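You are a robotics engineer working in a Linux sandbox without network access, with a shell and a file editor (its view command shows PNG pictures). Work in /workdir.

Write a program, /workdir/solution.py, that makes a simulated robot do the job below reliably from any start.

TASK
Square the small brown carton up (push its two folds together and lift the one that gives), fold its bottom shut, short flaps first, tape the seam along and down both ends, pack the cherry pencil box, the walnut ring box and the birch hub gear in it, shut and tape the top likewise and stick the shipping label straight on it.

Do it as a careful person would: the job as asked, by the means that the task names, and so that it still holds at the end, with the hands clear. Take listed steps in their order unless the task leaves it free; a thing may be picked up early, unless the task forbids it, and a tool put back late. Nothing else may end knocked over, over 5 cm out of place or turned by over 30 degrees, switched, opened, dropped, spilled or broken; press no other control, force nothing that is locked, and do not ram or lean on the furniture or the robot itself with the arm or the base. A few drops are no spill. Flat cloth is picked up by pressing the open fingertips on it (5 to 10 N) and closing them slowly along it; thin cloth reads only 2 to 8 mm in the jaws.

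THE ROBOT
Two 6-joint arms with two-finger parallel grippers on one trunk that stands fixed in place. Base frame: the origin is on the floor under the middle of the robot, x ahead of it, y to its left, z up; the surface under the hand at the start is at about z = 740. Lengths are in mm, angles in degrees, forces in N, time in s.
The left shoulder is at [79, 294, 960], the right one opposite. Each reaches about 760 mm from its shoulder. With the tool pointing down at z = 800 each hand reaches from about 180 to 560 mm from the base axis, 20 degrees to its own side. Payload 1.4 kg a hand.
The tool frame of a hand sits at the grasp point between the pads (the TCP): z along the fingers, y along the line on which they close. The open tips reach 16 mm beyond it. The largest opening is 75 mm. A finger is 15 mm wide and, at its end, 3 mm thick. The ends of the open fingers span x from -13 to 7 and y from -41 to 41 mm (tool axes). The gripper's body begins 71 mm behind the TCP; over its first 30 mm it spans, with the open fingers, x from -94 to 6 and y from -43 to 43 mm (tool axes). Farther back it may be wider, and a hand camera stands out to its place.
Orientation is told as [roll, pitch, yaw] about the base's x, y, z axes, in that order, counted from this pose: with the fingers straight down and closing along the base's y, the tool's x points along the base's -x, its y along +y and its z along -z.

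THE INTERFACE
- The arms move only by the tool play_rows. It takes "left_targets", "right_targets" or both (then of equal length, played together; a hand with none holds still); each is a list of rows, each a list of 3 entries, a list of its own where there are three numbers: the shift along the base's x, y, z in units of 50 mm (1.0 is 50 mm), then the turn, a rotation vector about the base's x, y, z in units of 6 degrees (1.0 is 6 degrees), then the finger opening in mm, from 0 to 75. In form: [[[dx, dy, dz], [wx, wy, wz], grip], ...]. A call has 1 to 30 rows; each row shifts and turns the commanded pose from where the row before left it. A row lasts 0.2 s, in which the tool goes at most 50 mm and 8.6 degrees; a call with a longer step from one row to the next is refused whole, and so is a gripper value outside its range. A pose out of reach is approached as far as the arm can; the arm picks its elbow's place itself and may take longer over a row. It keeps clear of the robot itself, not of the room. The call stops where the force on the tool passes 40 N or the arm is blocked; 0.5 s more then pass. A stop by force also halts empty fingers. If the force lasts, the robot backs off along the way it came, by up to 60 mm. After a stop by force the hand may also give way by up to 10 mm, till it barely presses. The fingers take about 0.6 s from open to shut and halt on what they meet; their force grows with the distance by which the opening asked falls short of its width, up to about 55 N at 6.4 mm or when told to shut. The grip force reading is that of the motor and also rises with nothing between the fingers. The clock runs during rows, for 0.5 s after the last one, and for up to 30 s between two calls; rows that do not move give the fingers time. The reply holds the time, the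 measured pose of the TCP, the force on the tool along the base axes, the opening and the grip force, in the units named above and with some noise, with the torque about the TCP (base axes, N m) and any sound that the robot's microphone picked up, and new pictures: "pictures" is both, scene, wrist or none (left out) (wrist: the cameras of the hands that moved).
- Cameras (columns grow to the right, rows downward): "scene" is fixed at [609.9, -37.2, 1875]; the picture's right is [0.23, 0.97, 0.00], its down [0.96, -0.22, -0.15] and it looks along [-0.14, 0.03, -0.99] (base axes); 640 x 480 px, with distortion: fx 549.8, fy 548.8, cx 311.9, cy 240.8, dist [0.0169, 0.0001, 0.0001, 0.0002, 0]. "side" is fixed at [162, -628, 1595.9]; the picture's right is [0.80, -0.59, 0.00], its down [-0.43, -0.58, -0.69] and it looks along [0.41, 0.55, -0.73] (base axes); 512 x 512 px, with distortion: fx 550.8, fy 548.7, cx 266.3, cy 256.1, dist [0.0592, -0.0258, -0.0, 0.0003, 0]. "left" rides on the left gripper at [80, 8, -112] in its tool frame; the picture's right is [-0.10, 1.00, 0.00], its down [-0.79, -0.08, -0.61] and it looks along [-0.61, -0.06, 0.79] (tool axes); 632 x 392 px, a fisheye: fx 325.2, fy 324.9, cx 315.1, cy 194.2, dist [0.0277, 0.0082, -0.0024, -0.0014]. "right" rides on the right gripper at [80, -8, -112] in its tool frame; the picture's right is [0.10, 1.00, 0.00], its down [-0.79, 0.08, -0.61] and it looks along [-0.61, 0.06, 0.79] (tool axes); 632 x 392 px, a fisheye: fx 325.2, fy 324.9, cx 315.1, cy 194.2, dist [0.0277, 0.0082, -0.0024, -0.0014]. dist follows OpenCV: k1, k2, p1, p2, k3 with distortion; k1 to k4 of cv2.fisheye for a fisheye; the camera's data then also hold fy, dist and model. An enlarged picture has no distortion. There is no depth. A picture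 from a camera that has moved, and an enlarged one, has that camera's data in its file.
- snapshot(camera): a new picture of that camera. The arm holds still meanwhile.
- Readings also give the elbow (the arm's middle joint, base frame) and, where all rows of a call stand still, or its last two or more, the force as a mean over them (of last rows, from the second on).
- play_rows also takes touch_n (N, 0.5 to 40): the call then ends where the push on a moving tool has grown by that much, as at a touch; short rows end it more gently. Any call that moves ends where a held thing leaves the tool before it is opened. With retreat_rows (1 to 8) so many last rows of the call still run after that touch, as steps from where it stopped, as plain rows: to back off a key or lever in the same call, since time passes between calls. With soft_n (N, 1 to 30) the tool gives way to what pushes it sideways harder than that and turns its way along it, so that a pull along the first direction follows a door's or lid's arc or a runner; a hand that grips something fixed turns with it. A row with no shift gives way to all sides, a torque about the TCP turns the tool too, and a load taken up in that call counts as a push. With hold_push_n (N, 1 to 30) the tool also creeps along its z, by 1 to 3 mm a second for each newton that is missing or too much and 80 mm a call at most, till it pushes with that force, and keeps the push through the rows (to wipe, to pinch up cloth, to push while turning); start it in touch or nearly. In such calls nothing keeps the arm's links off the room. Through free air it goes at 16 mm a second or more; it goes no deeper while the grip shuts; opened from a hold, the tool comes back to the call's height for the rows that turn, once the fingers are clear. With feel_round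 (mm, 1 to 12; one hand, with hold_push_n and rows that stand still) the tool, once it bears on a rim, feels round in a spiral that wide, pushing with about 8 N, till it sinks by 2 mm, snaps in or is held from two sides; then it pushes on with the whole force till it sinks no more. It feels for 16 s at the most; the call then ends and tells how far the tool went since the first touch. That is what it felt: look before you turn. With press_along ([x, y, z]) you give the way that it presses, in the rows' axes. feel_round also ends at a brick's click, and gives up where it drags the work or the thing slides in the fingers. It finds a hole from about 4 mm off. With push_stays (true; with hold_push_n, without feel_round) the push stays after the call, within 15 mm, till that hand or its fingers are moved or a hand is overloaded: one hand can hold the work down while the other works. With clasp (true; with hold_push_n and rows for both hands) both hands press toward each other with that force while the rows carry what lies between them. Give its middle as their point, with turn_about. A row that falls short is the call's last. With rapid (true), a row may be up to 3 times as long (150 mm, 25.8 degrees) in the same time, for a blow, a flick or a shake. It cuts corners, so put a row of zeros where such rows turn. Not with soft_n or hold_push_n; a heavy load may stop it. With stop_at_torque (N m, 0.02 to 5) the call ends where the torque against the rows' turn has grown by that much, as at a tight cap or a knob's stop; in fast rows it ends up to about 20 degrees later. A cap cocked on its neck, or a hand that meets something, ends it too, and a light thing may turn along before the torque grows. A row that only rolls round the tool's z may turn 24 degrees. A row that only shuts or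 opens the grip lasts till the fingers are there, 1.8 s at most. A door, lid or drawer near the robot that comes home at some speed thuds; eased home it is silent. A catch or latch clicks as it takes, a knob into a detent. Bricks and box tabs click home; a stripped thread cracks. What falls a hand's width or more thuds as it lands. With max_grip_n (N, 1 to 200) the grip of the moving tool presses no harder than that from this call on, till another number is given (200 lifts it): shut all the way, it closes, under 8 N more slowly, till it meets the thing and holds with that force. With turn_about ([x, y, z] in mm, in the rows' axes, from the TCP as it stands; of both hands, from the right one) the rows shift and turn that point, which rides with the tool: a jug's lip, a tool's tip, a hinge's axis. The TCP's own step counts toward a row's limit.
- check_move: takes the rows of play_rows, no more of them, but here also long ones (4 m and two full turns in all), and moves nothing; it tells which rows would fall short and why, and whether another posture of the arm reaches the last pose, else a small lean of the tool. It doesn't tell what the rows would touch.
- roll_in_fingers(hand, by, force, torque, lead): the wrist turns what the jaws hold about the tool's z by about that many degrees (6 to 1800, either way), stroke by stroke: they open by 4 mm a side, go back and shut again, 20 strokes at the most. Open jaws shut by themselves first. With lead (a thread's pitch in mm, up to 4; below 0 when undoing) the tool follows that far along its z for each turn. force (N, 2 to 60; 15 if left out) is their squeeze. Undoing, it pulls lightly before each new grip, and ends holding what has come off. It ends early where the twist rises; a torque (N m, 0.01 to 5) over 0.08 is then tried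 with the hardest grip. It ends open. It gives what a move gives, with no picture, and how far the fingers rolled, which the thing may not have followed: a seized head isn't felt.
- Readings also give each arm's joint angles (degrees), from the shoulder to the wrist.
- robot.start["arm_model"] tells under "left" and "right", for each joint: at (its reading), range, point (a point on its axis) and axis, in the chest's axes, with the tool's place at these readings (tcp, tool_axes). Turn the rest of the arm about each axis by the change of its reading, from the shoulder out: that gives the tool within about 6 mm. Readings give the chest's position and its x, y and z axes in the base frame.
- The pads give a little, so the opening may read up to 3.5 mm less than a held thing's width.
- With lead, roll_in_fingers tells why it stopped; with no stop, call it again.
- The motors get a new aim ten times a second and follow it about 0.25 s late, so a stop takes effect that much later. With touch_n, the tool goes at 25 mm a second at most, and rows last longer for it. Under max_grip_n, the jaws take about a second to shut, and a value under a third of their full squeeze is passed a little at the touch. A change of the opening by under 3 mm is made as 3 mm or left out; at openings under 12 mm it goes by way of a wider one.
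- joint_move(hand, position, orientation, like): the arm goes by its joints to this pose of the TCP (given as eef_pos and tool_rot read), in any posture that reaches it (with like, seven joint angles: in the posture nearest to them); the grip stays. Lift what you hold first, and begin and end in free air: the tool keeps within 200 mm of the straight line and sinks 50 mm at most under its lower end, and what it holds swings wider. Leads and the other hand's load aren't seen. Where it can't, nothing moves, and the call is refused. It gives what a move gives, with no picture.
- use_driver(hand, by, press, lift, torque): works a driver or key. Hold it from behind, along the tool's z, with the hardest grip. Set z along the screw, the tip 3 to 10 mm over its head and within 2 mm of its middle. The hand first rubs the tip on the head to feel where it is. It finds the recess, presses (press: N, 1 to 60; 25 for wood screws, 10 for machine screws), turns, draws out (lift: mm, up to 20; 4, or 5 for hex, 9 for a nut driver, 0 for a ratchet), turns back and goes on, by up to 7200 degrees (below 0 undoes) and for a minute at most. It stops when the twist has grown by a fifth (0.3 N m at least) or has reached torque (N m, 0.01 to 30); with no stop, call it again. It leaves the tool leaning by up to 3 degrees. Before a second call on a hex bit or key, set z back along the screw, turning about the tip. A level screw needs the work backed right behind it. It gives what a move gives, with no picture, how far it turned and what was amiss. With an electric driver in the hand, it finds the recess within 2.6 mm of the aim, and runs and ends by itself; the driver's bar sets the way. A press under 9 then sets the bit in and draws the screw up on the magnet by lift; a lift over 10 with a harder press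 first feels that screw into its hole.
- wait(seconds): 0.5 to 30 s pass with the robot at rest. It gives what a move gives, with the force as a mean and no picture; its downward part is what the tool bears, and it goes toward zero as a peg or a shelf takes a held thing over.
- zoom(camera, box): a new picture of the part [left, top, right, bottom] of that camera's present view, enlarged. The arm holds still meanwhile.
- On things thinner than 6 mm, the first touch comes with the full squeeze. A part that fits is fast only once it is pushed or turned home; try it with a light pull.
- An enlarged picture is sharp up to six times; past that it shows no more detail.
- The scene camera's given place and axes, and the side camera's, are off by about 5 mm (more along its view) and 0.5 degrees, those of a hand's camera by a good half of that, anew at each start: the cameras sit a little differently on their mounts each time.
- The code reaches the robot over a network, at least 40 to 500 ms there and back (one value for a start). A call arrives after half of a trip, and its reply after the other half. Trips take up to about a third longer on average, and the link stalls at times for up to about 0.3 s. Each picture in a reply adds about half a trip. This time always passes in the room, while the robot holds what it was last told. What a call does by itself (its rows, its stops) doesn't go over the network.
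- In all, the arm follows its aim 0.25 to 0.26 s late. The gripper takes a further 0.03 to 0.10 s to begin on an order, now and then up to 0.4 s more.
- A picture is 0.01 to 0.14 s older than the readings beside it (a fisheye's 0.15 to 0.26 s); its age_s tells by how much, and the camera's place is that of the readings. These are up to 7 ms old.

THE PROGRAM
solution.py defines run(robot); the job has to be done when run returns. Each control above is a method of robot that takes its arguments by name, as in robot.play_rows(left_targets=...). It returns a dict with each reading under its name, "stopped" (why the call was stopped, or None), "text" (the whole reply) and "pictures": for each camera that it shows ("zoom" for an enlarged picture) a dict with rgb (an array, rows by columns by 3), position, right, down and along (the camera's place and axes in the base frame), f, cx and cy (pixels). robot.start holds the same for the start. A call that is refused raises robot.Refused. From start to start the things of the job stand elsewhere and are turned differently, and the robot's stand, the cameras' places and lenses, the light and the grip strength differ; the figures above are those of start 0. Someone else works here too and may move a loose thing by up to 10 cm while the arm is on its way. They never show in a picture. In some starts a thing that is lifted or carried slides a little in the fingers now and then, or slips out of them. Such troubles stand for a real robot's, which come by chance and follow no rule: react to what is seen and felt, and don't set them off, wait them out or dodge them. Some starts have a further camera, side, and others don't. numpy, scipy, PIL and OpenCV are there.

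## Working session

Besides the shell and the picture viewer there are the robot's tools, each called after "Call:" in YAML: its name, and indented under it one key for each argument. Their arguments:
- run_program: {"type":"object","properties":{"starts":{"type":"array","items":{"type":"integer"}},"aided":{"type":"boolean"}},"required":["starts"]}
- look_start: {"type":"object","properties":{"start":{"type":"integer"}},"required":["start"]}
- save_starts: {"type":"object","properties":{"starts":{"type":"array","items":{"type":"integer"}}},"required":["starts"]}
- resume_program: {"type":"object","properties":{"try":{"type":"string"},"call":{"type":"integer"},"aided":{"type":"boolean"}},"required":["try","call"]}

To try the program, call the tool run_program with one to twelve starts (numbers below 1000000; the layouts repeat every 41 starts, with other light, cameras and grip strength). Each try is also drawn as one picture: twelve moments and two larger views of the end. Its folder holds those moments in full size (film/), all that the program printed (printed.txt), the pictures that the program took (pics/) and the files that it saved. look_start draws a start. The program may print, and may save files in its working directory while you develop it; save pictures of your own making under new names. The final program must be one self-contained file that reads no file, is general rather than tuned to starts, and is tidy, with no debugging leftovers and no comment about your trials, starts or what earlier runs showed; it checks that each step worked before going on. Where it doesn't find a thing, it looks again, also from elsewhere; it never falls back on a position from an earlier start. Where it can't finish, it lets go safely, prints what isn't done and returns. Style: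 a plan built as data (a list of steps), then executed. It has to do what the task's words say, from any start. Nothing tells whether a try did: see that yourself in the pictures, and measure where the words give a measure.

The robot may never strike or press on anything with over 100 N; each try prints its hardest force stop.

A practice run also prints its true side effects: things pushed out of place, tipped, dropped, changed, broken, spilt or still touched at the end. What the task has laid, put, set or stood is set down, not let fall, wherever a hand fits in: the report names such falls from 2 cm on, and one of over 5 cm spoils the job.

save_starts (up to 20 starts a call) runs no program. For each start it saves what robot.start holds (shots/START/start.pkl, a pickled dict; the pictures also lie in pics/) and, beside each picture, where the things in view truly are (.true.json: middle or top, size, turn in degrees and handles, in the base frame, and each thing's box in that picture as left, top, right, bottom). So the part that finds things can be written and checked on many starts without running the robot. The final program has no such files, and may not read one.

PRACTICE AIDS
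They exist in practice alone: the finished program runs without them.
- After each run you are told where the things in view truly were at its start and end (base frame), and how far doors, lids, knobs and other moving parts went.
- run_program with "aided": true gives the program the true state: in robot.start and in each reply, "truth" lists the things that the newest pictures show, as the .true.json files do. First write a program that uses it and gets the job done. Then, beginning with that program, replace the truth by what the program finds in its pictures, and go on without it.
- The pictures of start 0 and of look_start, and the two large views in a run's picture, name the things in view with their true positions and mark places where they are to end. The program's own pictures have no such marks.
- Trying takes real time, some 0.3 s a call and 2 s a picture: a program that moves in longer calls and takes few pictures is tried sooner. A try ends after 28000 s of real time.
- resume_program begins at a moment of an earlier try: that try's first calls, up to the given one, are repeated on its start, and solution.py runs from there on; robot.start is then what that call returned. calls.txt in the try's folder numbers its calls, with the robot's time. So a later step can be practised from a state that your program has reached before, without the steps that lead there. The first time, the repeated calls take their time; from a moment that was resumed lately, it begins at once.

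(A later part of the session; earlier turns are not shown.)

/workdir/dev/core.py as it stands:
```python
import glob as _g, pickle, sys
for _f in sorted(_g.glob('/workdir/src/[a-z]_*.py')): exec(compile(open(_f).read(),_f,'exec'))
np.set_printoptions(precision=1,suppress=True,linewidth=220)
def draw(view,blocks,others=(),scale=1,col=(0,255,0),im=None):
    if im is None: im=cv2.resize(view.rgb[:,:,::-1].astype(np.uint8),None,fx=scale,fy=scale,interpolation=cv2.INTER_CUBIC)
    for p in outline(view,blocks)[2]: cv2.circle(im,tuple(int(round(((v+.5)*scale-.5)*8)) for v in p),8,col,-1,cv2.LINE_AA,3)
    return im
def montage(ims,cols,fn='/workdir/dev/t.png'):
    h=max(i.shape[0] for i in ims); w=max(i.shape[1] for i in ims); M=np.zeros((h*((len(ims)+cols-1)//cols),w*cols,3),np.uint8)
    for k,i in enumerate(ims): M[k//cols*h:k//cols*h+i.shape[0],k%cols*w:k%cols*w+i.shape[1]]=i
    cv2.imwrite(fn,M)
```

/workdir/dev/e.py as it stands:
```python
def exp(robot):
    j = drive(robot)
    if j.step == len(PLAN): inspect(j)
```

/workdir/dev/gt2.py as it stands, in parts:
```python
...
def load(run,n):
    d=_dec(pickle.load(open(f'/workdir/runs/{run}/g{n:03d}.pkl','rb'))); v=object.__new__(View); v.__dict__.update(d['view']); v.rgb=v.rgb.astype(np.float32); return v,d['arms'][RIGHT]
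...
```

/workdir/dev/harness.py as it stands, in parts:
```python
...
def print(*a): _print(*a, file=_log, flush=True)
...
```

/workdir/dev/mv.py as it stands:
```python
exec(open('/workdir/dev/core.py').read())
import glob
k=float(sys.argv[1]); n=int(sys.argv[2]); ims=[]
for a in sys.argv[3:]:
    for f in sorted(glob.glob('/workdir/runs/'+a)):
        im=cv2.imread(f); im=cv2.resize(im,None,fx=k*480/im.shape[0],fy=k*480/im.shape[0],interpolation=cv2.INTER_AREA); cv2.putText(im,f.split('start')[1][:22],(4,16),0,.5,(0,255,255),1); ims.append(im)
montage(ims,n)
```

```bash
cd /workdir && cat src/c_view.py && cat src/d_things.py && cat runs/105_start93/pics/005_scene.json runs/105_start93/pics/006_left.json
```

```text
# ----------------------------------------------------------------------------- pictures

class View:
    """A picture and its camera."""

    def __init__(self, picture):
        self.rgb = np.asarray(picture['rgb'], np.float32)
        self.eye = np.array(picture['position'], float)
        self.axes = np.c_[picture['right'], picture['down'], picture['along']]
        self.f, self.centre = vec(picture['f'], picture.get('fy', picture['f'])), vec(picture['cx'], picture['cy'])
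        self.fisheye = picture.get('model') == 'fisheye'
        self.dist = np.array(picture.get('dist', np.zeros(5)), float)
        self.size = vec(*self.rgb.shape[1::-1])
        self.hidden = np.zeros(self.rgb.shape[:2], np.uint8)
        self.images = {}

    def image(self, kind):
        if kind not in self.images:
            self.images[kind] = kind(self.rgb)
        return self.images[kind]

    def moved(self, shift, spin):
        view = copy.copy(self)
        view.eye, view.axes = self.eye + shift, turn(spin) @ self.axes
        return view

    def bend(self, r):
        k = self.dist
        if self.fisheye:
            r = np.arctan(r)
            return r * (1 + r ** 2 * (k[0] + r ** 2 * (k[1] + r ** 2 * (k[2] + r ** 2 * k[3]))))
        return r * (1 + r ** 2 * k[0] + np.minimum(r, 1) ** 4 * k[1])

    def project(self, points):
        p = (points - self.eye) @ self.axes
        flat = p[..., :2] / np.maximum(p[..., 2:], 1e-3)
        r = norm(flat)[..., None] + 1e-9
        return self.centre + self.f * flat * self.bend(r) / r

    def rays(self, pixels):
        bent = (pixels - self.centre) / self.f
        table = tan(np.linspace(0, 80, 400))
        r = norm(bent)[..., None] + 1e-9
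        flat = bent * np.interp(r, self.bend(table), table) / r
        return unit(np.concatenate([flat, np.ones_like(r)], -1)) @ self.axes.T

    def hide(self, points):
        """Marks the part of the picture that these points span as hidden."""
        if ((points - self.eye) @ self.axes[:, 2] > 5).all():
            hull = cv2.convexHull(np.clip(self.project(points), -5000, 5000).astype(np.int32))
            cv2.fillConvexPoly(self.hidden, hull, 1)
            cv2.polylines(self.hidden, [hull], True, 1, 7)

    def hide_balls(self, balls):
        ring = np.array([heading(a) for a in range(0, 360, 30)]) @ self.axes.T
        for ball in balls:
            self.hide(ball[:3] + ball[3] * ring)

    def without(self, blocks):
        view = copy.copy(self)
        view.hidden = self.hidden.copy()
        for block in blocks:
            view.hide(block.corners())
        return view

    def shows(self, pixels, border=4):
        inside = ((pixels > border) & (pixels < self.size - border)).all(-1)
        return inside & (sample(self.hidden, pixels) == 0)


def gripper_hulls(opening):
    """Corner points of both fingers and of the gripper's body, in tool axes."""
    finger = np.array([(x, y + opening / 2, z) for z, xs, ys in ((16, (-10, 4), (0, 3)), (-15, (-22, 5), (0, 13)),
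                                                                 (-55, (-60, 7), (0, 28)), (-71, (-60, 7), (0, 28)))
                       for x in xs for y in ys])
    body = np.array([(x, y, z) for x in (-60, 8) for y in (-46, -15, 15, 46) for z in (-66, -110)], float)
    return finger, finger * (1, -1, 1), body


def sample(image, pixels):
    flat = pixels.reshape(-1, 2)
    values = ndimage.map_coordinates(image, flat.T[::-1], order=1, mode='nearest')
    return values.reshape(pixels.shape[:-1])


def tint(rgb):
    """How much redder than blue each pixel is, counted from the grey of the table and the robot."""
    rgb = cv2.GaussianBlur(rgb, (0, 0), 0.7)
    excess = (rgb[..., 0] - rgb[..., 2]) / (rgb.sum(-1) + 25)
    return excess - np.percentile(excess[rgb.sum(-1) > 120], 15)


def warmth(rgb):
    """Card and wood against grey things."""
    return np.clip((tint(rgb) - 0.03) / 0.16, 0, 1)


def faint_warmth(rgb):
    return np.minimum(2.2 * warmth(rgb), 1)


def redness(rgb):
    rgb = cv2.GaussianBlur(rgb, (0, 0), 0.7)
    return np.clip((rgb @ vec(1, -2, 1) / (rgb.sum(-1) + 25) - 0.06) / 0.22, 0, 1)


def lightness(rgb):
    """Paper against darker things, with the print taken out."""
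    return np.log(cv2.morphologyEx(cv2.GaussianBlur(rgb.mean(-1), (0, 0), 0.7), cv2.MORPH_CLOSE, np.ones((5, 5))) + 5) / 0.3


def coolness(rgb):
    """The grey table against the walls, the floor and the next table."""
    rgb = cv2.GaussianBlur(rgb, (0, 0), 1)
    return (rgb[..., 2] - rgb[..., 1]) / (rgb.sum(-1) + 25) / 0.04


def paleness(rgb):
    """Paper against the table and darker things, with the print taken out."""
    light = cv2.morphologyEx(cv2.GaussianBlur(rgb.min(-1), (0, 0), 0.7), cv2.MORPH_CLOSE, np.ones((5, 5)))
    return np.clip(light / np.percentile(light, 99.7) * 2.2 - 1.1, 0, 1)


def outline(view, blocks, step=7, whole=False):
    """Points on the blocks' outline, whole or as far as it shows: block, local place, pixel, outward direction."""
    which, local, pixels, outward = [], [], [], []
    for i, block in enumerate(blocks):
        eye = (view.eye - block.c) @ block.axes / block.half
        for k, a, b in itertools.product(range(3), (-1, 1), (-1, 1)):
            if (a * eye[k - 1] > 1) == (b * eye[k - 2] > 1):
                continue
            n = int(min(2 * block.half[k] * view.f[0] / norm(view.eye - block.c) / step, 30))
            if n == 0:
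                continue
            edge = np.roll(np.c_[np.linspace(-1, 1, n + 2)[1:-1], np.full(n, b), np.full(n, a)], k, 1)
            px = view.project(block.points(edge))
            across = unit(view.project(block.points(edge) + block.axes[:, k]) - px + 1e-12) @ [[0, 1], [-1, 0]]
            inner = view.project(block.points(edge * np.roll([1, 0.99, 0.99], k)))
            across *= np.sign(((px - inner) * across).sum(-1, keepdims=True))
            which, local, pixels, outward = which + [i] * n, local + [edge], pixels + [px], outward + [across]
    if not which:
        return np.zeros(0, int), np.zeros((0, 3)), np.zeros((0, 2)), np.zeros((0, 2))
    which, local, pixels, outward = np.array(which), np.vstack(local), np.vstack(pixels), np.vstack(outward)
    free = view.shows(pixels) | whole
    for reach in (1.5, 4):
        rays = view.rays(pixels + reach * outward)
        for block in blocks:
            free &= np.isinf(block.depth(view.eye, rays))
    return which[free], local[free], pixels[free], outward[free]


def located(blocks, which, local):
    c, half, axes = (np.array([getattr(b, name) for b in blocks])[which] for name in ('c', 'half', 'axes'))
    return c + (axes @ (local * half)[..., None])[..., 0]


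def edges_near(image, pixels, outward, reach):
    """For each point, how far outward the image steps down most within its reach, and by how much."""
    steps = np.arange(-1, 1.001, 0.5 / (reach.max(initial=0) + 4)) * (reach.max(initial=0) + 4)
    profile = sample(image, pixels[:, None] + steps[:, None] * outward[:, None])
    drop = ndimage.correlate1d(profile, np.r_[1, 2, 3, 3, 3, 2, 0, -2, -3, -3, -3, -2, -1] / 14, mode='nearest')
    far = np.abs(steps) / (reach[:, None] + 3)
    best = np.clip(np.where(far < 1, drop * (1 - 0.4 * far ** 2), -1).argmax(1), 1, len(steps) - 2)
    before, peak, after = (drop[np.arange(len(best)), best + k] for k in (-1, 0, 1))
    return steps[best] + 0.5 * np.clip((after - before) / (4 * peak - 2 * before - 2 * after + 1e-6), -1, 1), peak


def search(views, model, guesses, shifts, kind=warmth, step=8):
    """How well the best of the guesses does, each shifted over the table (its first two numbers), and that one."""
    best = -1, guesses[0]
    for guess in guesses:
        blocks, total, count = model(guess), np.zeros(len(shifts)), 5
        for view in views:
            which, local, _, outward = outline(view, blocks, np.interp(step, (5, 8), (4.5, 12)), whole=True)
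            points, across = located(blocks, which, local) + shifts[:, None], 0.8 * step * outward @ view.axes[:, :2].T
            inner, outer = view.project(points - across), view.project(points + across)
            drop = np.clip(sample(view.image(kind), inner) - sample(view.image(kind), outer), -1, 1)
            total, count = total + np.where(view.shows(inner) & view.shows(outer), drop, 0.3).sum(1), count + len(which)
        if total.max() / count > best[0]:
            best = total.max() / count, np.r_[guess[:2] + shifts[total.argmax(), :2], guess[2:]]
    return best


def fit(views, model, guess, spread, sway, kind=warmth):
    """Moves a model's outline onto the edges in the views, whose cameras may move as sway allows.

    The unknowns are counted in standard deviations. Returns them, their covariance, and for each view
    how many points of the outline it shows and how many of those lie on an edge."""
    n = len(guess)

    def scene(s):
        moves = (sway @ s[n:]).reshape(-1, 6)
        return model(guess + spread * s[:n]), [view.moved(move[:3], move[3:]) for view, move in zip(views, moves)]

    def shifts(s):
        blocks, moved = scene(s)
        return np.concatenate([((view.project(located(blocks, *m[:2])) - m[2]) * m[3]).sum(-1)
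                               for view, m in zip(moved, marks)])

    s = np.zeros(n + sway.shape[1])
    for wide in (1.5, 1, 0.5, 0.25, 0.1, 0):
        blocks, moved = scene(s)
        marks = [outline(view, blocks) for view in moved]
        cuts = np.cumsum([len(m[0]) for m in marks])[:-1]
        J = np.stack([shifts(s + d) / 0.01 for d in 0.01 * np.eye(len(s))], -1)
        blur = np.hypot(0.7, 0.7 * np.concatenate([view.f[0] / norm(located(blocks, *m[:2]) - view.eye)
                                                   for view, m in zip(moved, marks)]))
        reach = np.clip(wide * norm(J), 2 * blur, 40)
        found = [edges_near(view.image(kind), m[2], m[3], r) for view, m, r in zip(views, marks, np.split(reach, cuts))]
        offset, strength = (np.concatenate(f) for f in zip(*found))
        step = np.zeros(len(s))
        for scale in np.geomspace(reach, np.maximum(1.5 * blur, reach / 4), 6):
            weight = np.clip(2.5 * strength - 0.4, 0, 1) / (1 + ((J @ step - offset) / scale) ** 2) ** 2 / (5 * blur ** 2)
            H = J.T @ (weight[:, None] * J) + np.eye(len(s))
            step = np.linalg.solve(H, J.T @ (weight * offset) - s)
        s = s + step
    on_edge = np.split((strength > 0.25) & (np.abs(J @ step - offset) < 2.2 * blur), cuts)
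    return s, np.linalg.inv(H), np.array([(len(e), e.sum()) for e in on_edge])


class Eyes:
    """Takes pictures, finds things in them, and learns on the way how the cameras and the arms are off."""

    PART = {'scene': slice(0, 6), LEFT: slice(6, 27), RIGHT: slice(27, 48)}

    def __init__(self, rig):
        self.rig, self.scene_error = rig, np.zeros(6)
        self.doubt = linalg.block_diag(np.diag(vec(4, 4, 7, 0.4, 0.4, 0.4) ** 2), rig.left.doubt(), rig.right.doubt())
        self.scene = View(rig.robot.start['pictures']['scene'])

    @property
    def error(self):
        return np.r_[self.scene_error, self.rig.left.error, self.rig.right.error]

    def forget(self, hand):
        """The passing joint offsets do not outlast a long move."""
        passing = self.PART[hand].start + np.arange(6, 12)
        self.doubt[passing], self.doubt[:, passing] = 0, 0
        self.doubt[passing, passing] = Arm.DOUBT[6:12] ** 2
        self.rig.arms[hand].believe(self.rig.arms[hand].error * (np.arange(21) // 6 != 1))

    def look(self, camera='scene', around=None, size=None, at_cargo=False):
        """A new view; that of the scene camera may be enlarged to show so many millimetres around a point."""
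        self.rig.rest()
        if around is None:
            view = View(self.rig.call('snapshot', camera=camera)['pictures'][camera])
        else:
            whole = self.scene
            half = min(size / 2 * whole.f[0] / norm(around - whole.eye), whole.size[1] / 2) * whole.size / whole.size[1]
            middle = np.clip(whole.project(around), half, whole.size - half)
            box = [int(v) for v in (*(middle - half), *(middle + half))]
            view = View(self.rig.call('zoom', camera=camera, box=box)['pictures']['zoom'])

        def placement(error):
            if camera == 'scene':
                return view.eye + error[:3], turn(error[3:6]) @ view.axes
            arm, error = self.rig.arms[camera], error[self.PART[camera]]
            (tcp, R), (read_tcp, read_R) = arm.pose(error=error), arm.reading
            return tcp + R @ read_R.T @ (view.eye - read_tcp), R @ turn(error[18:]) @ read_R.T @ view.axes

        eye, axes = placement(self.error)
        nudged = [placement(self.error + d) for d in 0.01 * np.eye(48)]
        view.response = np.array([np.r_[e - eye, turn_of(a @ axes.T)] for e, a in nudged]).T / 0.01
        view.eye, view.axes, view.error = eye, axes, self.error
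        for hand, arm in self.rig.arms.items():
            tcp, R = arm.pose()
            if hand == camera:
                for hull in gripper_hulls(arm.width):
                    view.hide(tcp + hull @ R.T)
            else:
                view.hide_balls(arm_balls(hand, arm.angles(), arm.width) + (0, 0, 0, 4))
            if arm.cargo is not None and not at_cargo:
                view.hide_balls(placed(arm.cargo, tcp, R))
        return view.without([PLATFORM, HEAD])

    def updated(self, view):
        move = view.response @ (self.error - view.error)
        return view.moved(move[:3], move[3:])

    def locate(self, views, model, guesses, spread, least=0.55, **options):
        """The model's numbers that fit the views best, or None where they do not show it."""
        spread, n = np.array(spread, float), len(spread)
        root = np.linalg.cholesky(self.doubt + 1e-9 * np.eye(48))
        U, S, Vt = np.linalg.svd(np.vstack([view.response for view in views]) @ root, full_matrices=False)
        views = [self.updated(view) for view in views]
        fits = [(guess, *fit(views, model, guess, spread, U * S, **options)) for guess in np.array(guesses, float)]
        guess, s, covariance, counts = max(fits, key=lambda f: f[3].sum(0) @ (-0.5, 1) - f[1] @ f[1] / 2)
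        shown, on_edge = counts.T
        if on_edge.sum() < max(12, least * shown.sum()):
            return None
        if (on_edge >= (least - 0.1) * shown - 5).all() and norm(s[n:]) < 3 + len(s[n:]) ** 0.5:
            basis = root @ Vt.T
            self.learn(basis @ s[n:], basis @ (np.eye(len(S)) - covariance[n:, n:]) @ basis.T)
        return guess + spread * s[:n]

    def learn(self, change, gain):
        error = self.error + change
        self.scene_error, self.doubt = error[:6], self.doubt - gain
        for hand, arm in self.rig.arms.items():
            arm.believe(error[self.PART[hand]])

    def touched(self, hand, level):
        """Learns from a touch that the fingertips are at this height."""
        def height(error):
            tcp, R = self.rig.arms[hand].pose(error=error[self.PART[hand]])
            return (tcp + R @ TIP)[2]

        self.rig.rest()
        miss = level - height(self.error)
        slope = np.array([height(self.error + d) - height(self.error) for d in 0.01 * np.eye(48)]) / 0.01
        along, variance = self.doubt @ slope, slope @ self.doubt @ slope + 1.2 ** 2
        if abs(miss) < 4 * variance ** 0.5 + 3:
            self.learn(along * miss / variance, np.outer(along, along) / variance)

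    def vantage(self, hand, target, blocks, sights=(), distance=(290, 430), height=(35, 85)):
        """Joint angles near the present ones from which the hand's camera sees the target from a new side."""
        random, n = np.random.default_rng(len(sights)), 6000
        rise = random.uniform(*height, (n, 1))
        sight = cos(rise) * heading(random.uniform(-180, 180, n)) - sin(rise) * Z
        R = aim(sight, random.normal(size=(n, 3))) @ turn(24 * Y)
        q = inverse(hand, target - random.uniform(*distance, (n, 1)) * sight - R @ vec(80, 8 * SIDE[hand], -112), R)
        cost = np.abs((q - self.rig.arms[hand].q) * RATES).max(1) + np.where(leeway(q) < 8, np.inf, 0)
        for other in sights:
            cost += 4 * np.maximum(35 - np.degrees(np.arccos(np.clip(sight @ other, -1, 1))), 0)
        best = np.argsort(cost)[:min(300, np.isfinite(cost).sum())]
        free = best[self.rig.gap(hand, q[best], 75, blocks) > 40]
        if not len(free):
            raise Fault(f'the {hand} hand finds no place to look from')
        return q[free[0]], sight[free[0]]

# ----------------------------------------------------------------------------- the other things

class Thing:
    """Something that lies on the table at a place (x, y, yaw). All else is given in its own axes: the blocks
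    whose outline shows in a kind of image, the blocks and balls that cover it, and how wide it is in the jaws."""

    def __init__(self, name, kind, shape, bulk=None, balls=None, width=0, weight=0, middle=(0, 0, 0), period=360, sketch=None):
        self.name, self.kind, self.shape, self.bulk, self.balls = name, kind, shape, bulk or shape, np.array(balls)
        self.width, self.weight, self.middle, self.period = width, weight, vec(*middle), period
        self.sketch = sketch or shape
        self.span = 2 * max(norm(block.c[:2]) + norm(block.half[:2]) for block in self.shape)

    def model(self, place):
        return set_down(self.shape, *place)

    def rough(self, place):
        return set_down(self.sketch, *place)

    def blocks(self, place):
        return set_down(self.bulk, *place)

    def cover(self, place):
        return laid(self.balls, place)


def laid(balls, places):
    places = np.asarray(places, float)
    return placed(balls, places * LEVEL + TABLE * Z, turn(places[..., 2:] * Z))


def standing(x, y, size):
    return Block((x, y, size[2] / 2), size)


GUN = Thing('tape gun', redness, [Block((-89, -17.5, 29), (127, 21, 30)), *drum((36, 8.5, 54), 37.5, 1)],
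            [standing(-89, -17.5, (128, 22, 46)), *drum((36, 8.5, 29), 54, 58, n=4), standing(122, -36, (64, 54, 58))],
            [(x, -17.5, 29, 19) for x in (-137, -110, -80, -50)] + [(141.5, -50.5, z, 13) for z in (14, 31, 48)]
            + [(36 + 30 * cos(a), 8.5 + 30 * sin(a), 31, 28) for a in range(0, 360, 60)] + [(110, -25, 22, 22)],
            width=22, weight=3.8, middle=(25, 0, 30))
PENCIL_BOX = Thing('pencil box', warmth, [standing(0, 0, (150, 48, 34))],
                   balls=[(x, 0, 17, 29) for x in range(-54, 55, 27)], width=48, weight=1, middle=(0, 0, 17), period=180)
RING_BOX = Thing('ring box', warmth, [standing(0, 0, (52, 52, 40))],
                 balls=[(0, 0, 20, 38)], width=52, weight=0.5, middle=(0, 0, 20), period=90)
GEAR = Thing('hub gear', faint_warmth, [Block((0, 0, 6), (54, 4.5, 12), turn(a * Z)) for a in range(0, 180, 30)]
             + drum((0, 0, 6), 19, 12, n=4) + drum((0, 0, 14), 12.5, 28, n=4), drum((0, 0, 14), 28, 28, n=4),
             balls=[(0, 0, 10, 29)], width=53, weight=0.2, middle=(0, 0, 8), period=30, sketch=drum((0, 0, 8), 24, 16, n=3))
LABEL = Thing('label', paleness, [Block((0, 0, 75), (114, 76, 0.4))],
              [standing(28, 0, (120, 122, 74)), standing(-44, 0, (28, 76, 76))])
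FLAT_CARTON = Thing('carton', warmth, [standing(0, 0, (373, 253, 8))], period=180,
                    balls=[(182.5 * x / 6, 122.5 * y / 4, 4, 4)
                           for x in range(-6, 7) for y in range(-4, 5) if abs(x) == 6 or abs(y) == 4])
PLACARD = Thing('placard', lightness, [Block((-21, 0, 130), (1, 421, 300), turn(30 * Y))],
                [Block((x, 0, 130), (4, 424, 304), turn(lean * Y)) for x, lean in ((-21, 30), (76, -10))]
                + [standing(3, 0, (198, 424, 10))])
TABLE_TOP = Thing('table', coolness, [Block((0, 0, 0), (700, 1200, 0.2))])
WALLS = [standing(0, 700, (3000, 200, 1500)), standing(450, 0, (200, 3000, 1500))]
ITEMS = PENCIL_BOX, RING_BOX, GEAR
{"position": [172.9, 83.2, 1780.2], "right": [-0.3709, -0.9287, 0.0], "down": [-0.8719, 0.3483, -0.3442], "along": [0.3197, -0.1277, -0.9389], "f": 628.3, "cx": 311.9, "cy": 240.8, "fy": 627.1, "dist": [0.0169, 0.0001, 0.0001, 0.0002, 0], "model": "radial", "age_s": 0.048}{"position": [193.5, 333.2, 1103.7], "right": [-0.1069, 0.9914, 0.0745], "down": [0.2161, -0.0499, 0.9751], "along": [0.9705, 0.1204, -0.2089], "f": 325.2, "cx": 315.1, "cy": 194.2, "fy": 324.9, "dist": [0.0277, 0.0082, -0.0024, -0.0014], "model": "fisheye", "age_s": 0.226}
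```

```bash
cd /workdir && python3 - <<'E'
import json
for t in json.load(open('shots/93/pics/000_scene.true.json')): print(t) if not isinstance(t,str) else print(t)
E
cat dev/x.sh dev/final.sh; cat dev/harness.py
```

```text
time_s
things
#!/bin/bash
cd /workdir; cat src/[a-z]_*.py dev/harness.py dev/e.py > solution.py; python3 -m py_compile solution.py
#!/bin/bash
cd /workdir; python3 - <<'P'
import glob,re
s=''.join(open(f).read() for f in sorted(glob.glob('src/[a-z]_*.py')))
s=re.sub(r'\n+(# -{20,} )',r'\n\n\n\1',s); s=re.sub(r'\n{4,}','\n\n\n',s).rstrip()+'\n'
open('solution.py','w').write(s)
P
python3 -m py_compile solution.py; wc -l solution.py; md5sum solution.py
# ---- dev harness
import pickle, json, traceback, sys
np.set_printoptions(precision=1, suppress=True, linewidth=220, formatter={"float_kind": lambda v: f"{v:.1f}".replace(".0", "")})
_log = open('log.txt', 'a') if __name__ == '<run_path>' else None
_print = print
def print(*a): _print(*a, file=_log, flush=True)
def dproject(c, P):
    d = P - c['position']; return np.stack([c['cx'] + c['f'] * (d @ c['right']) / (d @ c['along']), c['cy'] + c['f'] * (d @ c['down']) / (d @ c['along'])], -1)
THINGS = {t.name: t for t in (*ITEMS, LABEL, GUN, PLACARD, FLAT_CARTON)}
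def _enc(o):
    if isinstance(o, Thing): return '@' + o.name
    if type(o).__module__ in ('<run_path>', '__main__', __name__) and hasattr(o, '__dict__') and not callable(o): return ('__obj__', type(o).__name__, _enc(o.__dict__))
    if isinstance(o, dict): return {_enc(k): _enc(v) for k, v in o.items()}
    if isinstance(o, list): return [_enc(v) for v in o]
    return o
def _dec(o):
    if isinstance(o, str) and o[:1] == '@': return THINGS[o[1:]]
    if isinstance(o, tuple) and len(o) == 3 and isinstance(o[0], str) and o[0] == '__obj__':
        x = object.__new__(globals()[o[1]]); x.__dict__.update(_dec(o[2])); return x
    if isinstance(o, dict): return {_dec(k): _dec(v) for k, v in o.items()}
    if isinstance(o, list): return [_dec(v) for v in o]
    return o
def load_states(run):
    import os
    if os.path.exists(f'/workdir/runs/{run}/states.pkl'): return pickle.load(open(f'/workdir/runs/{run}/states.pkl', 'rb'))
    st = {}
    with open(f'/workdir/runs/{run}/states.log', 'rb') as f:
        while f.peek(1): st.update(pickle.load(f))
    return st
_fit = fit
def fit(*a, **k):
    r = _fit(*a, **k); FITS.append(r); del FITS[:-60]; return r
FITS = []
_locate = Eyes.locate
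def _dlocate(s, *a, **k):
    FITS.clear(); r = _locate(s, *a, **k); s.last = max(FITS, key=lambda f: f[2].sum(0) @ (-0.5, 1) - f[0] @ f[0] / 2); return r
Eyes.locate = _dlocate
_gif = gun_in_fingers
def gun_in_fingers(job, guess, spread):
    r = _gif(job, guess, spread); print(f'[{job.rig.n}] gun in hand', r, FITS[-1][2], [(x['tilt'], x['yaw']) for k, x in job.rig.truth().items() if 'tape gun' in k]); return r
SNAP = ('crease_short_flap', 'take_short_flap', 'fold_short_flaps', 'trap_short_flaps', 'fold_near_flap', 'hold_long_flaps', 'square_up', 'open_flat', 'carry', 'roll', 'press_roller', 'pack', 'lay_label', 'take_label', 'tape_top')
class DevRig(Rig):
    snap = False
    def rest(s):
        was = s.rested; Rig.rest(s); who = sys._getframe(1).f_code.co_name
        if not was and who in SNAP:
            s.show(f'{who}:{sys._getframe(1 + (who in ("roll", "carry", "press_roller"))).f_lineno}')
            if s.snap: s.seen()
    def __init__(s, robot, resume=None):
        if resume: robot.start['pictures'] = load_states(resume[0]).get(-2) or pickle.load(open(f'/workdir/shots/{resume[0].split("start")[1]}/start.pkl', 'rb'))['pictures']
        for h in HANDS:
            for k, v in (('_tool_rot', [0, 0, 0]), ('_eef_pos', [400, 300 * SIDE[h], 900]), ('_width', 0), ('_contact_force', [0, 0, 0])): robot.start.setdefault(h + k, v)
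        Rig.__init__(s, robot); s.n = 0; s.mem = {}; s.states = {}; s.written = set()
        if resume:
            st = load_states(resume[0]); s.states = {k: v for k, v in st.items() if k <= resume[1]}
            d = _dec(pickle.loads(st[resume[1]])); s.arms, s.mem, s.n = d['arms'], d['mem'], resume[1]; s.left, s.right = s.arms[LEFT], s.arms[RIGHT]; s.dcams = st[-1]; s.eyes.scene_error, s.eyes.doubt = d['eyes']; [a.__dict__.setdefault('trim', np.zeros(6)) for a in s.arms.values()]
        else: s.states[-2] = {'scene': robot.start['pictures']['scene']}; s.dcams = s.states[-1] = {k: {**robot.start['pictures'][k], 'rgb': robot.start['pictures'][k]['rgb'].shape} for k in ('scene', 'side') if k in robot.start['pictures']}
    def keep(s):
        if hasattr(s, 'job'): s.mem['job'] = {k: v for k, v in s.job.__dict__.items() if k not in ('rig', 'eyes', 'arms', 'move', 'left', 'right')}
        s.states[s.n] = pickle.dumps(_enc(dict(arms=s.arms, mem=s.mem, eyes=(s.eyes.scene_error, s.eyes.doubt))))
        with open('states.log', 'ab') as f: pickle.dump({k: v for k, v in s.states.items() if k == s.n or k not in s.written}, f); s.written = set(s.states)
    def call(s, control, **a):
        r = Rig.call(s, control, **a); s.n += 1
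        if control == 'play_rows':
            x = [l for l in r['text'].splitlines() if not l.startswith(('clock', 'left_', 'right_', 'chest')) and 'joints allow' not in l and 'stops so far' not in l and 'picture' not in l]
            if x or r['stopped']: print(f'   [{s.n}] >>', str(x)[:170])
        s.keep(); return r
    def show(s, tag='', hands=HANDS):
        if not getattr(s, 'verbose', False): return
        t = f"[{s.n}] {tag} t={s.reply.get('clock')}"
        for h in hands:
            a = s.arms[h]; t += f"\n    {h[0]} p={a.now.p} e={a.now.p-a.goal.p} er={turn_of(a.now.R@a.goal.R.T)} F={a.force} w={a.width} q={np.round(a.q).astype(int)}"
        print(t); s.keep()
    def dsave(s, name, p):
        cv2.imwrite(f'v{s.n:03d}_{name}.png', p['rgb'][:, :, ::-1])
        pickle.dump(dict(cam={k: v for k, v in p.items() if k != 'rgb'}, truth=s.reply.get('truth'), arms=_enc(s.arms)), open(f'v{s.n:03d}_{name}.pkl', 'wb'))
    def dlook(s, cam, P, size, name):
        if cam in HANDS: s.dsave(name, s.call('snapshot', camera=cam)['pictures'][cam]); return
        if cam not in s.dcams: cam = 'scene'
        c = s.dcams[cam]; u = dproject(c, np.asarray(P, float)); h, w = c['rgb'][:2]
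        k = size / 2 * c['f'] / norm(P - np.array(c['position'])); kx = k * w / h
        s.dsave(name, s.call('zoom', camera=cam, box=[int(b) for b in (max(0, u[0] - kx), max(0, u[1] - k), min(w, u[0] + kx), min(h, u[1] + k))])['pictures']['zoom'])
    def oracle(s, **paths):
        import re
        rows = {}
        for h, path in paths.items():
            a = copy.copy(s.arms[h]); last = a.sent; rows[h + '_targets'] = []
            for at in path:
                p, R = a.command(At(grip=0, push=STILL).after(a.goal).after(a.goal) if at is None else at.after(a.goal)); rows[h + '_targets'].append([((p - last[0]) / 50).tolist(), (turn_of(R @ last[1].T) / 6).tolist(), float(a.grip)]); last = p, R
        if 'DRY' in globals(): return ''
        t = s.robot.check_move(**rows)['text']; m = re.findall(r'(\w)\w+ hand would fall short: row (\d+).*?: (.*?); short by ([\d.]+)', t)
        return ' '.join(f'{h}{k}{"A" if "other arm" in w else "B" if "body" in w else "J"}' for h, k, w, d in m) or ('ok' if 'every row' in t else t[:60])
    def truth(s):
        t = s.reply.get('truth') or []
        if isinstance(t, dict): t = t['things']
        return {x['name'].replace('small brown carton ', ''): x for x in t}
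    def carton(s):
        T = s.truth(); o = ''
        if 'small brown carton' in T:
            x = T['small brown carton']; o += f"C {x['centre']} yaw {x['yaw']} tilt {x['tilt']} "
        o += ' '.join(f"{''.join(w[0] for w in k.split())}={x['now']:.0f}" for k, x in sorted(T.items(), key=lambda kv: kv[0].split()[1:]+kv[0].split()[:1]) if 'now' in x)
        print('   ', o)
    def seen(s):
        if 'DRY' in globals(): return
        s.call('snapshot', camera='scene'); s.carton()
    def gunlog(s, view, model, n, shown, on):
        print(f'[{s.n}] gun in hand', n, shown, on, [(x['tilt'], x['yaw']) for k, x in s.truth().items() if 'tape gun' in k])
        im = np.ascontiguousarray(view.rgb[:, :, ::-1].astype(np.uint8)); cv2.imwrite(f'g{s.n:03d}_raw.png', im)
        for p in outline(view, model(n))[2]: cv2.circle(im, tuple(int(round(c * 8)) for c in p), 9, (0, 255, 0), -1, cv2.LINE_AA, 3)
        cv2.imwrite(f'g{s.n:03d}.png', im); pickle.dump(_enc(dict(view=dict(view.__dict__, rgb=view.rgb.astype(np.uint8), images={}), arms=s.arms)), open(f'g{s.n:03d}.pkl', 'wb'))
    def ringlog(s, view, px, hand):
        im = np.ascontiguousarray(view.rgb[:, :, ::-1].astype(np.uint8)); cv2.imwrite(f'r{s.n:03d}_raw.png', im)
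        for p, ok in zip(px[1], view.shows(px[1])): cv2.circle(im, tuple(int(round(c * 8)) for c in np.clip(p, -999, 999)), 12, (0, 255, 0) if ok else (0, 0, 255), -1, cv2.LINE_AA, 3)
        cv2.imwrite(f'r{s.n:03d}.png', im); pickle.dump(_enc(dict(view=dict(view.__dict__, rgb=view.rgb.astype(np.uint8), images={}), px=px, hand=hand)), open(f'r{s.n:03d}.pkl', 'wb'))
    def sketch(s, views, blocks, name, others=()):
        for k, v in enumerate(views):
            v = s.eyes.updated(v); im = np.ascontiguousarray(v.rgb[:, :, ::-1].astype(np.uint8))
            for p in outline(v, blocks)[2]: cv2.circle(im, tuple(int(round(c * 8)) for c in p), 9, (0, 255, 0), -1, cv2.LINE_AA, 3)
            cv2.imwrite(f'v{s.n:03d}_{name}{k}.png', im)
class DevJob(Job):
    def __init__(s, robot, resume=None):
        rig = DevRig(robot, resume); Job.__init__(s, rig); s.sk = True
        s.__dict__.update(rig.mem.get('job', {})); rig.job = s
    def fit_box(s, views, **spread):
        if 'DRY' in globals(): return True
        pickle.dump(_enc(dict(views=[dict(v.__dict__, rgb=v.rgb.astype(np.uint8), images={}) for v in views], box=s.box, spread=spread, arms=s.arms, eyes=(s.eyes.scene_error, s.eyes.doubt), truth=s.rig.truth())), open(f'f{s.rig.n:03d}.pkl', 'wb'))
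        b0 = s.box; e0 = {h: a.now.p for h, a in s.arms.items()}; ok = Job.fit_box(s, views, **spread); z, cov, cnt = s.eyes.last
        T = s.rig.truth(); x = T.get('small brown carton'); t = ''
        if x:
            f = s.box.crease(NEAR)[0] - 50.5 * s.box.up
            if s.box.stance == UPRIGHT: f = s.box.crease(FAR)[0] - 50.5 * Z
            t = f"err {f - x['centre']} {wrap(s.box.yaw - x['yaw'], 180):.1f}"
        print(f"[{s.rig.n}] fit {ok} {s.box.numbers} d={(s.box.numbers - b0.numbers)[:4]} cnt={cnt.tolist()} |s|={norm(z[len(spread) + 3:]):.1f} {t}"); s.rig.carton()
        if s.sk: s.rig.sketch(views, s.box.plates(), 'fit')
        s.rig.keep(); return ok
    def hung(job, n):
        job.rig.call('snapshot', camera='scene'); T = job.rig.truth(); c = T.get('small brown carton'); l, r = job.left.now.p, job.right.now.p
        t = ''
        if c:
            w = heading(c['yaw'] % 180 - 90); d = np.array(c['centre']) - (l + r) / 2; d = vec(d @ w, d[2])
            n_ = min((vec(s * sin(c['tilt']), cos(c['tilt'])) for s in (1, -1)), key=lambda m: abs(abs(d @ m) - 77) + abs(abs(d @ vec(m[1], -m[0])) - 40) / 2)
            t = f"d={d} tilt {c['tilt']} across {abs(d @ n_) - 77:.0f} from bottom {53.5 + abs(d @ vec(n_[1], -n_[0])):.0f} flaps {T.get('left top flap', {}).get('now')} {T.get('right top flap', {}).get('now')}"
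        print(f'[{job.rig.n}]', n, t, f'span {norm(l - r):.0f} z {l[2]:.0f} {r[2]:.0f} F', job.left.force, job.right.force); job.rig.keep()
    def where(job, n): job.rig.rest(); box=job.box; A=np.c_[box.u,box.w,Z]; print(f'[{job.rig.n}]',n,(job.right.now.p-box.at())@A,'er',turn_of(job.right.now.R@job.right.goal.R.T)@A,'F',job.right.force@A); job.rig.keep()
    def see(job, n, al=90, up=-10): job.where(n); job.rig.dlook('side', job.box.at(al,0,up), 260, n)
    def fit_thing(s, views, thing, *a):
        if 'DRY' in globals(): return True
        pickle.dump(_enc(dict(views=[dict(v.__dict__, rgb=v.rgb.astype(np.uint8), images={}) for v in views], place=s.places[thing], thing=thing.name, arms=s.arms, eyes=(s.eyes.scene_error, s.eyes.doubt), truth=s.rig.truth())), open(f't{s.rig.n:03d}.pkl', 'wb'))
        p0 = s.places[thing]; ok = Job.fit_thing(s, views, thing, *a); z, cov, cnt = s.eyes.last; p = s.places[thing]
        t = [f"true {x['centre']} {x['yaw']}" for k, x in s.rig.truth().items() if thing.name in k and 'feeder' not in k]
        print(f"[{s.rig.n}] {thing.name} {ok} {p} d={p - p0} cnt={cnt.tolist()} |s|={norm(z[3:]):.1f}", *t)
        if s.sk: s.rig.sketch(views, thing.model(p), 'fit')
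        s.rig.keep(); return ok
if 'DRY' in globals(): Eyes.look = lambda s, *a, **k: None; Rig.rest = lambda s: None; tape_is_up = lambda *a: 0; gun_in_fingers = lambda job, guess, spread: guess + (0, 0, 0, globals().get('SLIP', 0) * (spread[3] > 1))
def run(robot):
    try: exp(robot)
    except Exception: print(traceback.format_exc()[-1200:])
def drive(robot, resume=None, first=None, last=None, verbose=True, snap=False):
    j = DevJob(robot, resume); j.rig.snap = snap; j.rig.verbose = verbose; j.sk = False
    if first is None: first = getattr(j, 'step', 0)
    for k, step in list(enumerate(PLAN))[first:last]:
        j.step = k; j.rig.keep(); print(f'== [{j.rig.n}] {k} {step.text} t={j.rig.reply.get("clock")}')
        if not carry_out(j, step): print('== GAVE UP'); break
    else: j.step = k + 1; j.rig.keep(); print(f'== [{j.rig.n}] END t={j.rig.reply.get("clock")}')
    return j
def which(robot, *cands):
    import re
    t = robot.start.get('clock')
    if t is None: t = float(re.search(r'clock:? *([\d.]+)', robot.start['text']).group(1))
    def at(c): return float([l for l in open(f'/workdir/runs/{c[0]}/calls.txt') if l.split()[0] == str(c[1])][0].split()[1])
    return min(cands, key=lambda c: abs(at(c) - t))
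def step_of(text, k=0): return [i for i, s in enumerate(PLAN) if text in s.text][k]
def inspect(j):
    for hand in HANDS:
        try:
            box = j.box; target = box.at(-SIDE[hand] * 113, 0, -45); rnd, n = np.random.default_rng(0), 20000
            rise, off = rnd.uniform(20, 60, (n, 1)), rnd.uniform(-50, 50, n)
            sight = cos(rise) * heading(box.yaw + 180 * (hand == RIGHT) + off) - sin(rise) * Z
            R = aim(sight, rnd.normal(size=(n, 3))) @ turn(24 * Y)
            q = inverse(hand, target - rnd.uniform(220, 330, (n, 1)) * sight - R @ vec(80, 8 * SIDE[hand], -112), R)
            cost = np.abs((q - j.arms[hand].q) * RATES).max(1) / 4 + rise[:, 0] + np.abs(off) / 2 + np.where(leeway(q) < 8, np.inf, 0)
            best = np.argsort(cost)[:min(600, np.isfinite(cost).sum())]; free = best[j.rig.gap(hand, q[best], 75, j.blocks()) > 40]
            j.go(**{hand: q[free[0]]}); j.rig.rest(); j.rig.dlook(hand, 0, 0, 'inspect' + hand); j.park(hand)
        except Exception as e: print('inspect', hand, repr(e))
```

```bash
cd /workdir && python3 dev/mv.py 1.0 3 '105_start93/pics/005*.png' '105_start93/pics/006*.png' '105_start93/pics/007*.png'
```

```text
(no output)
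```

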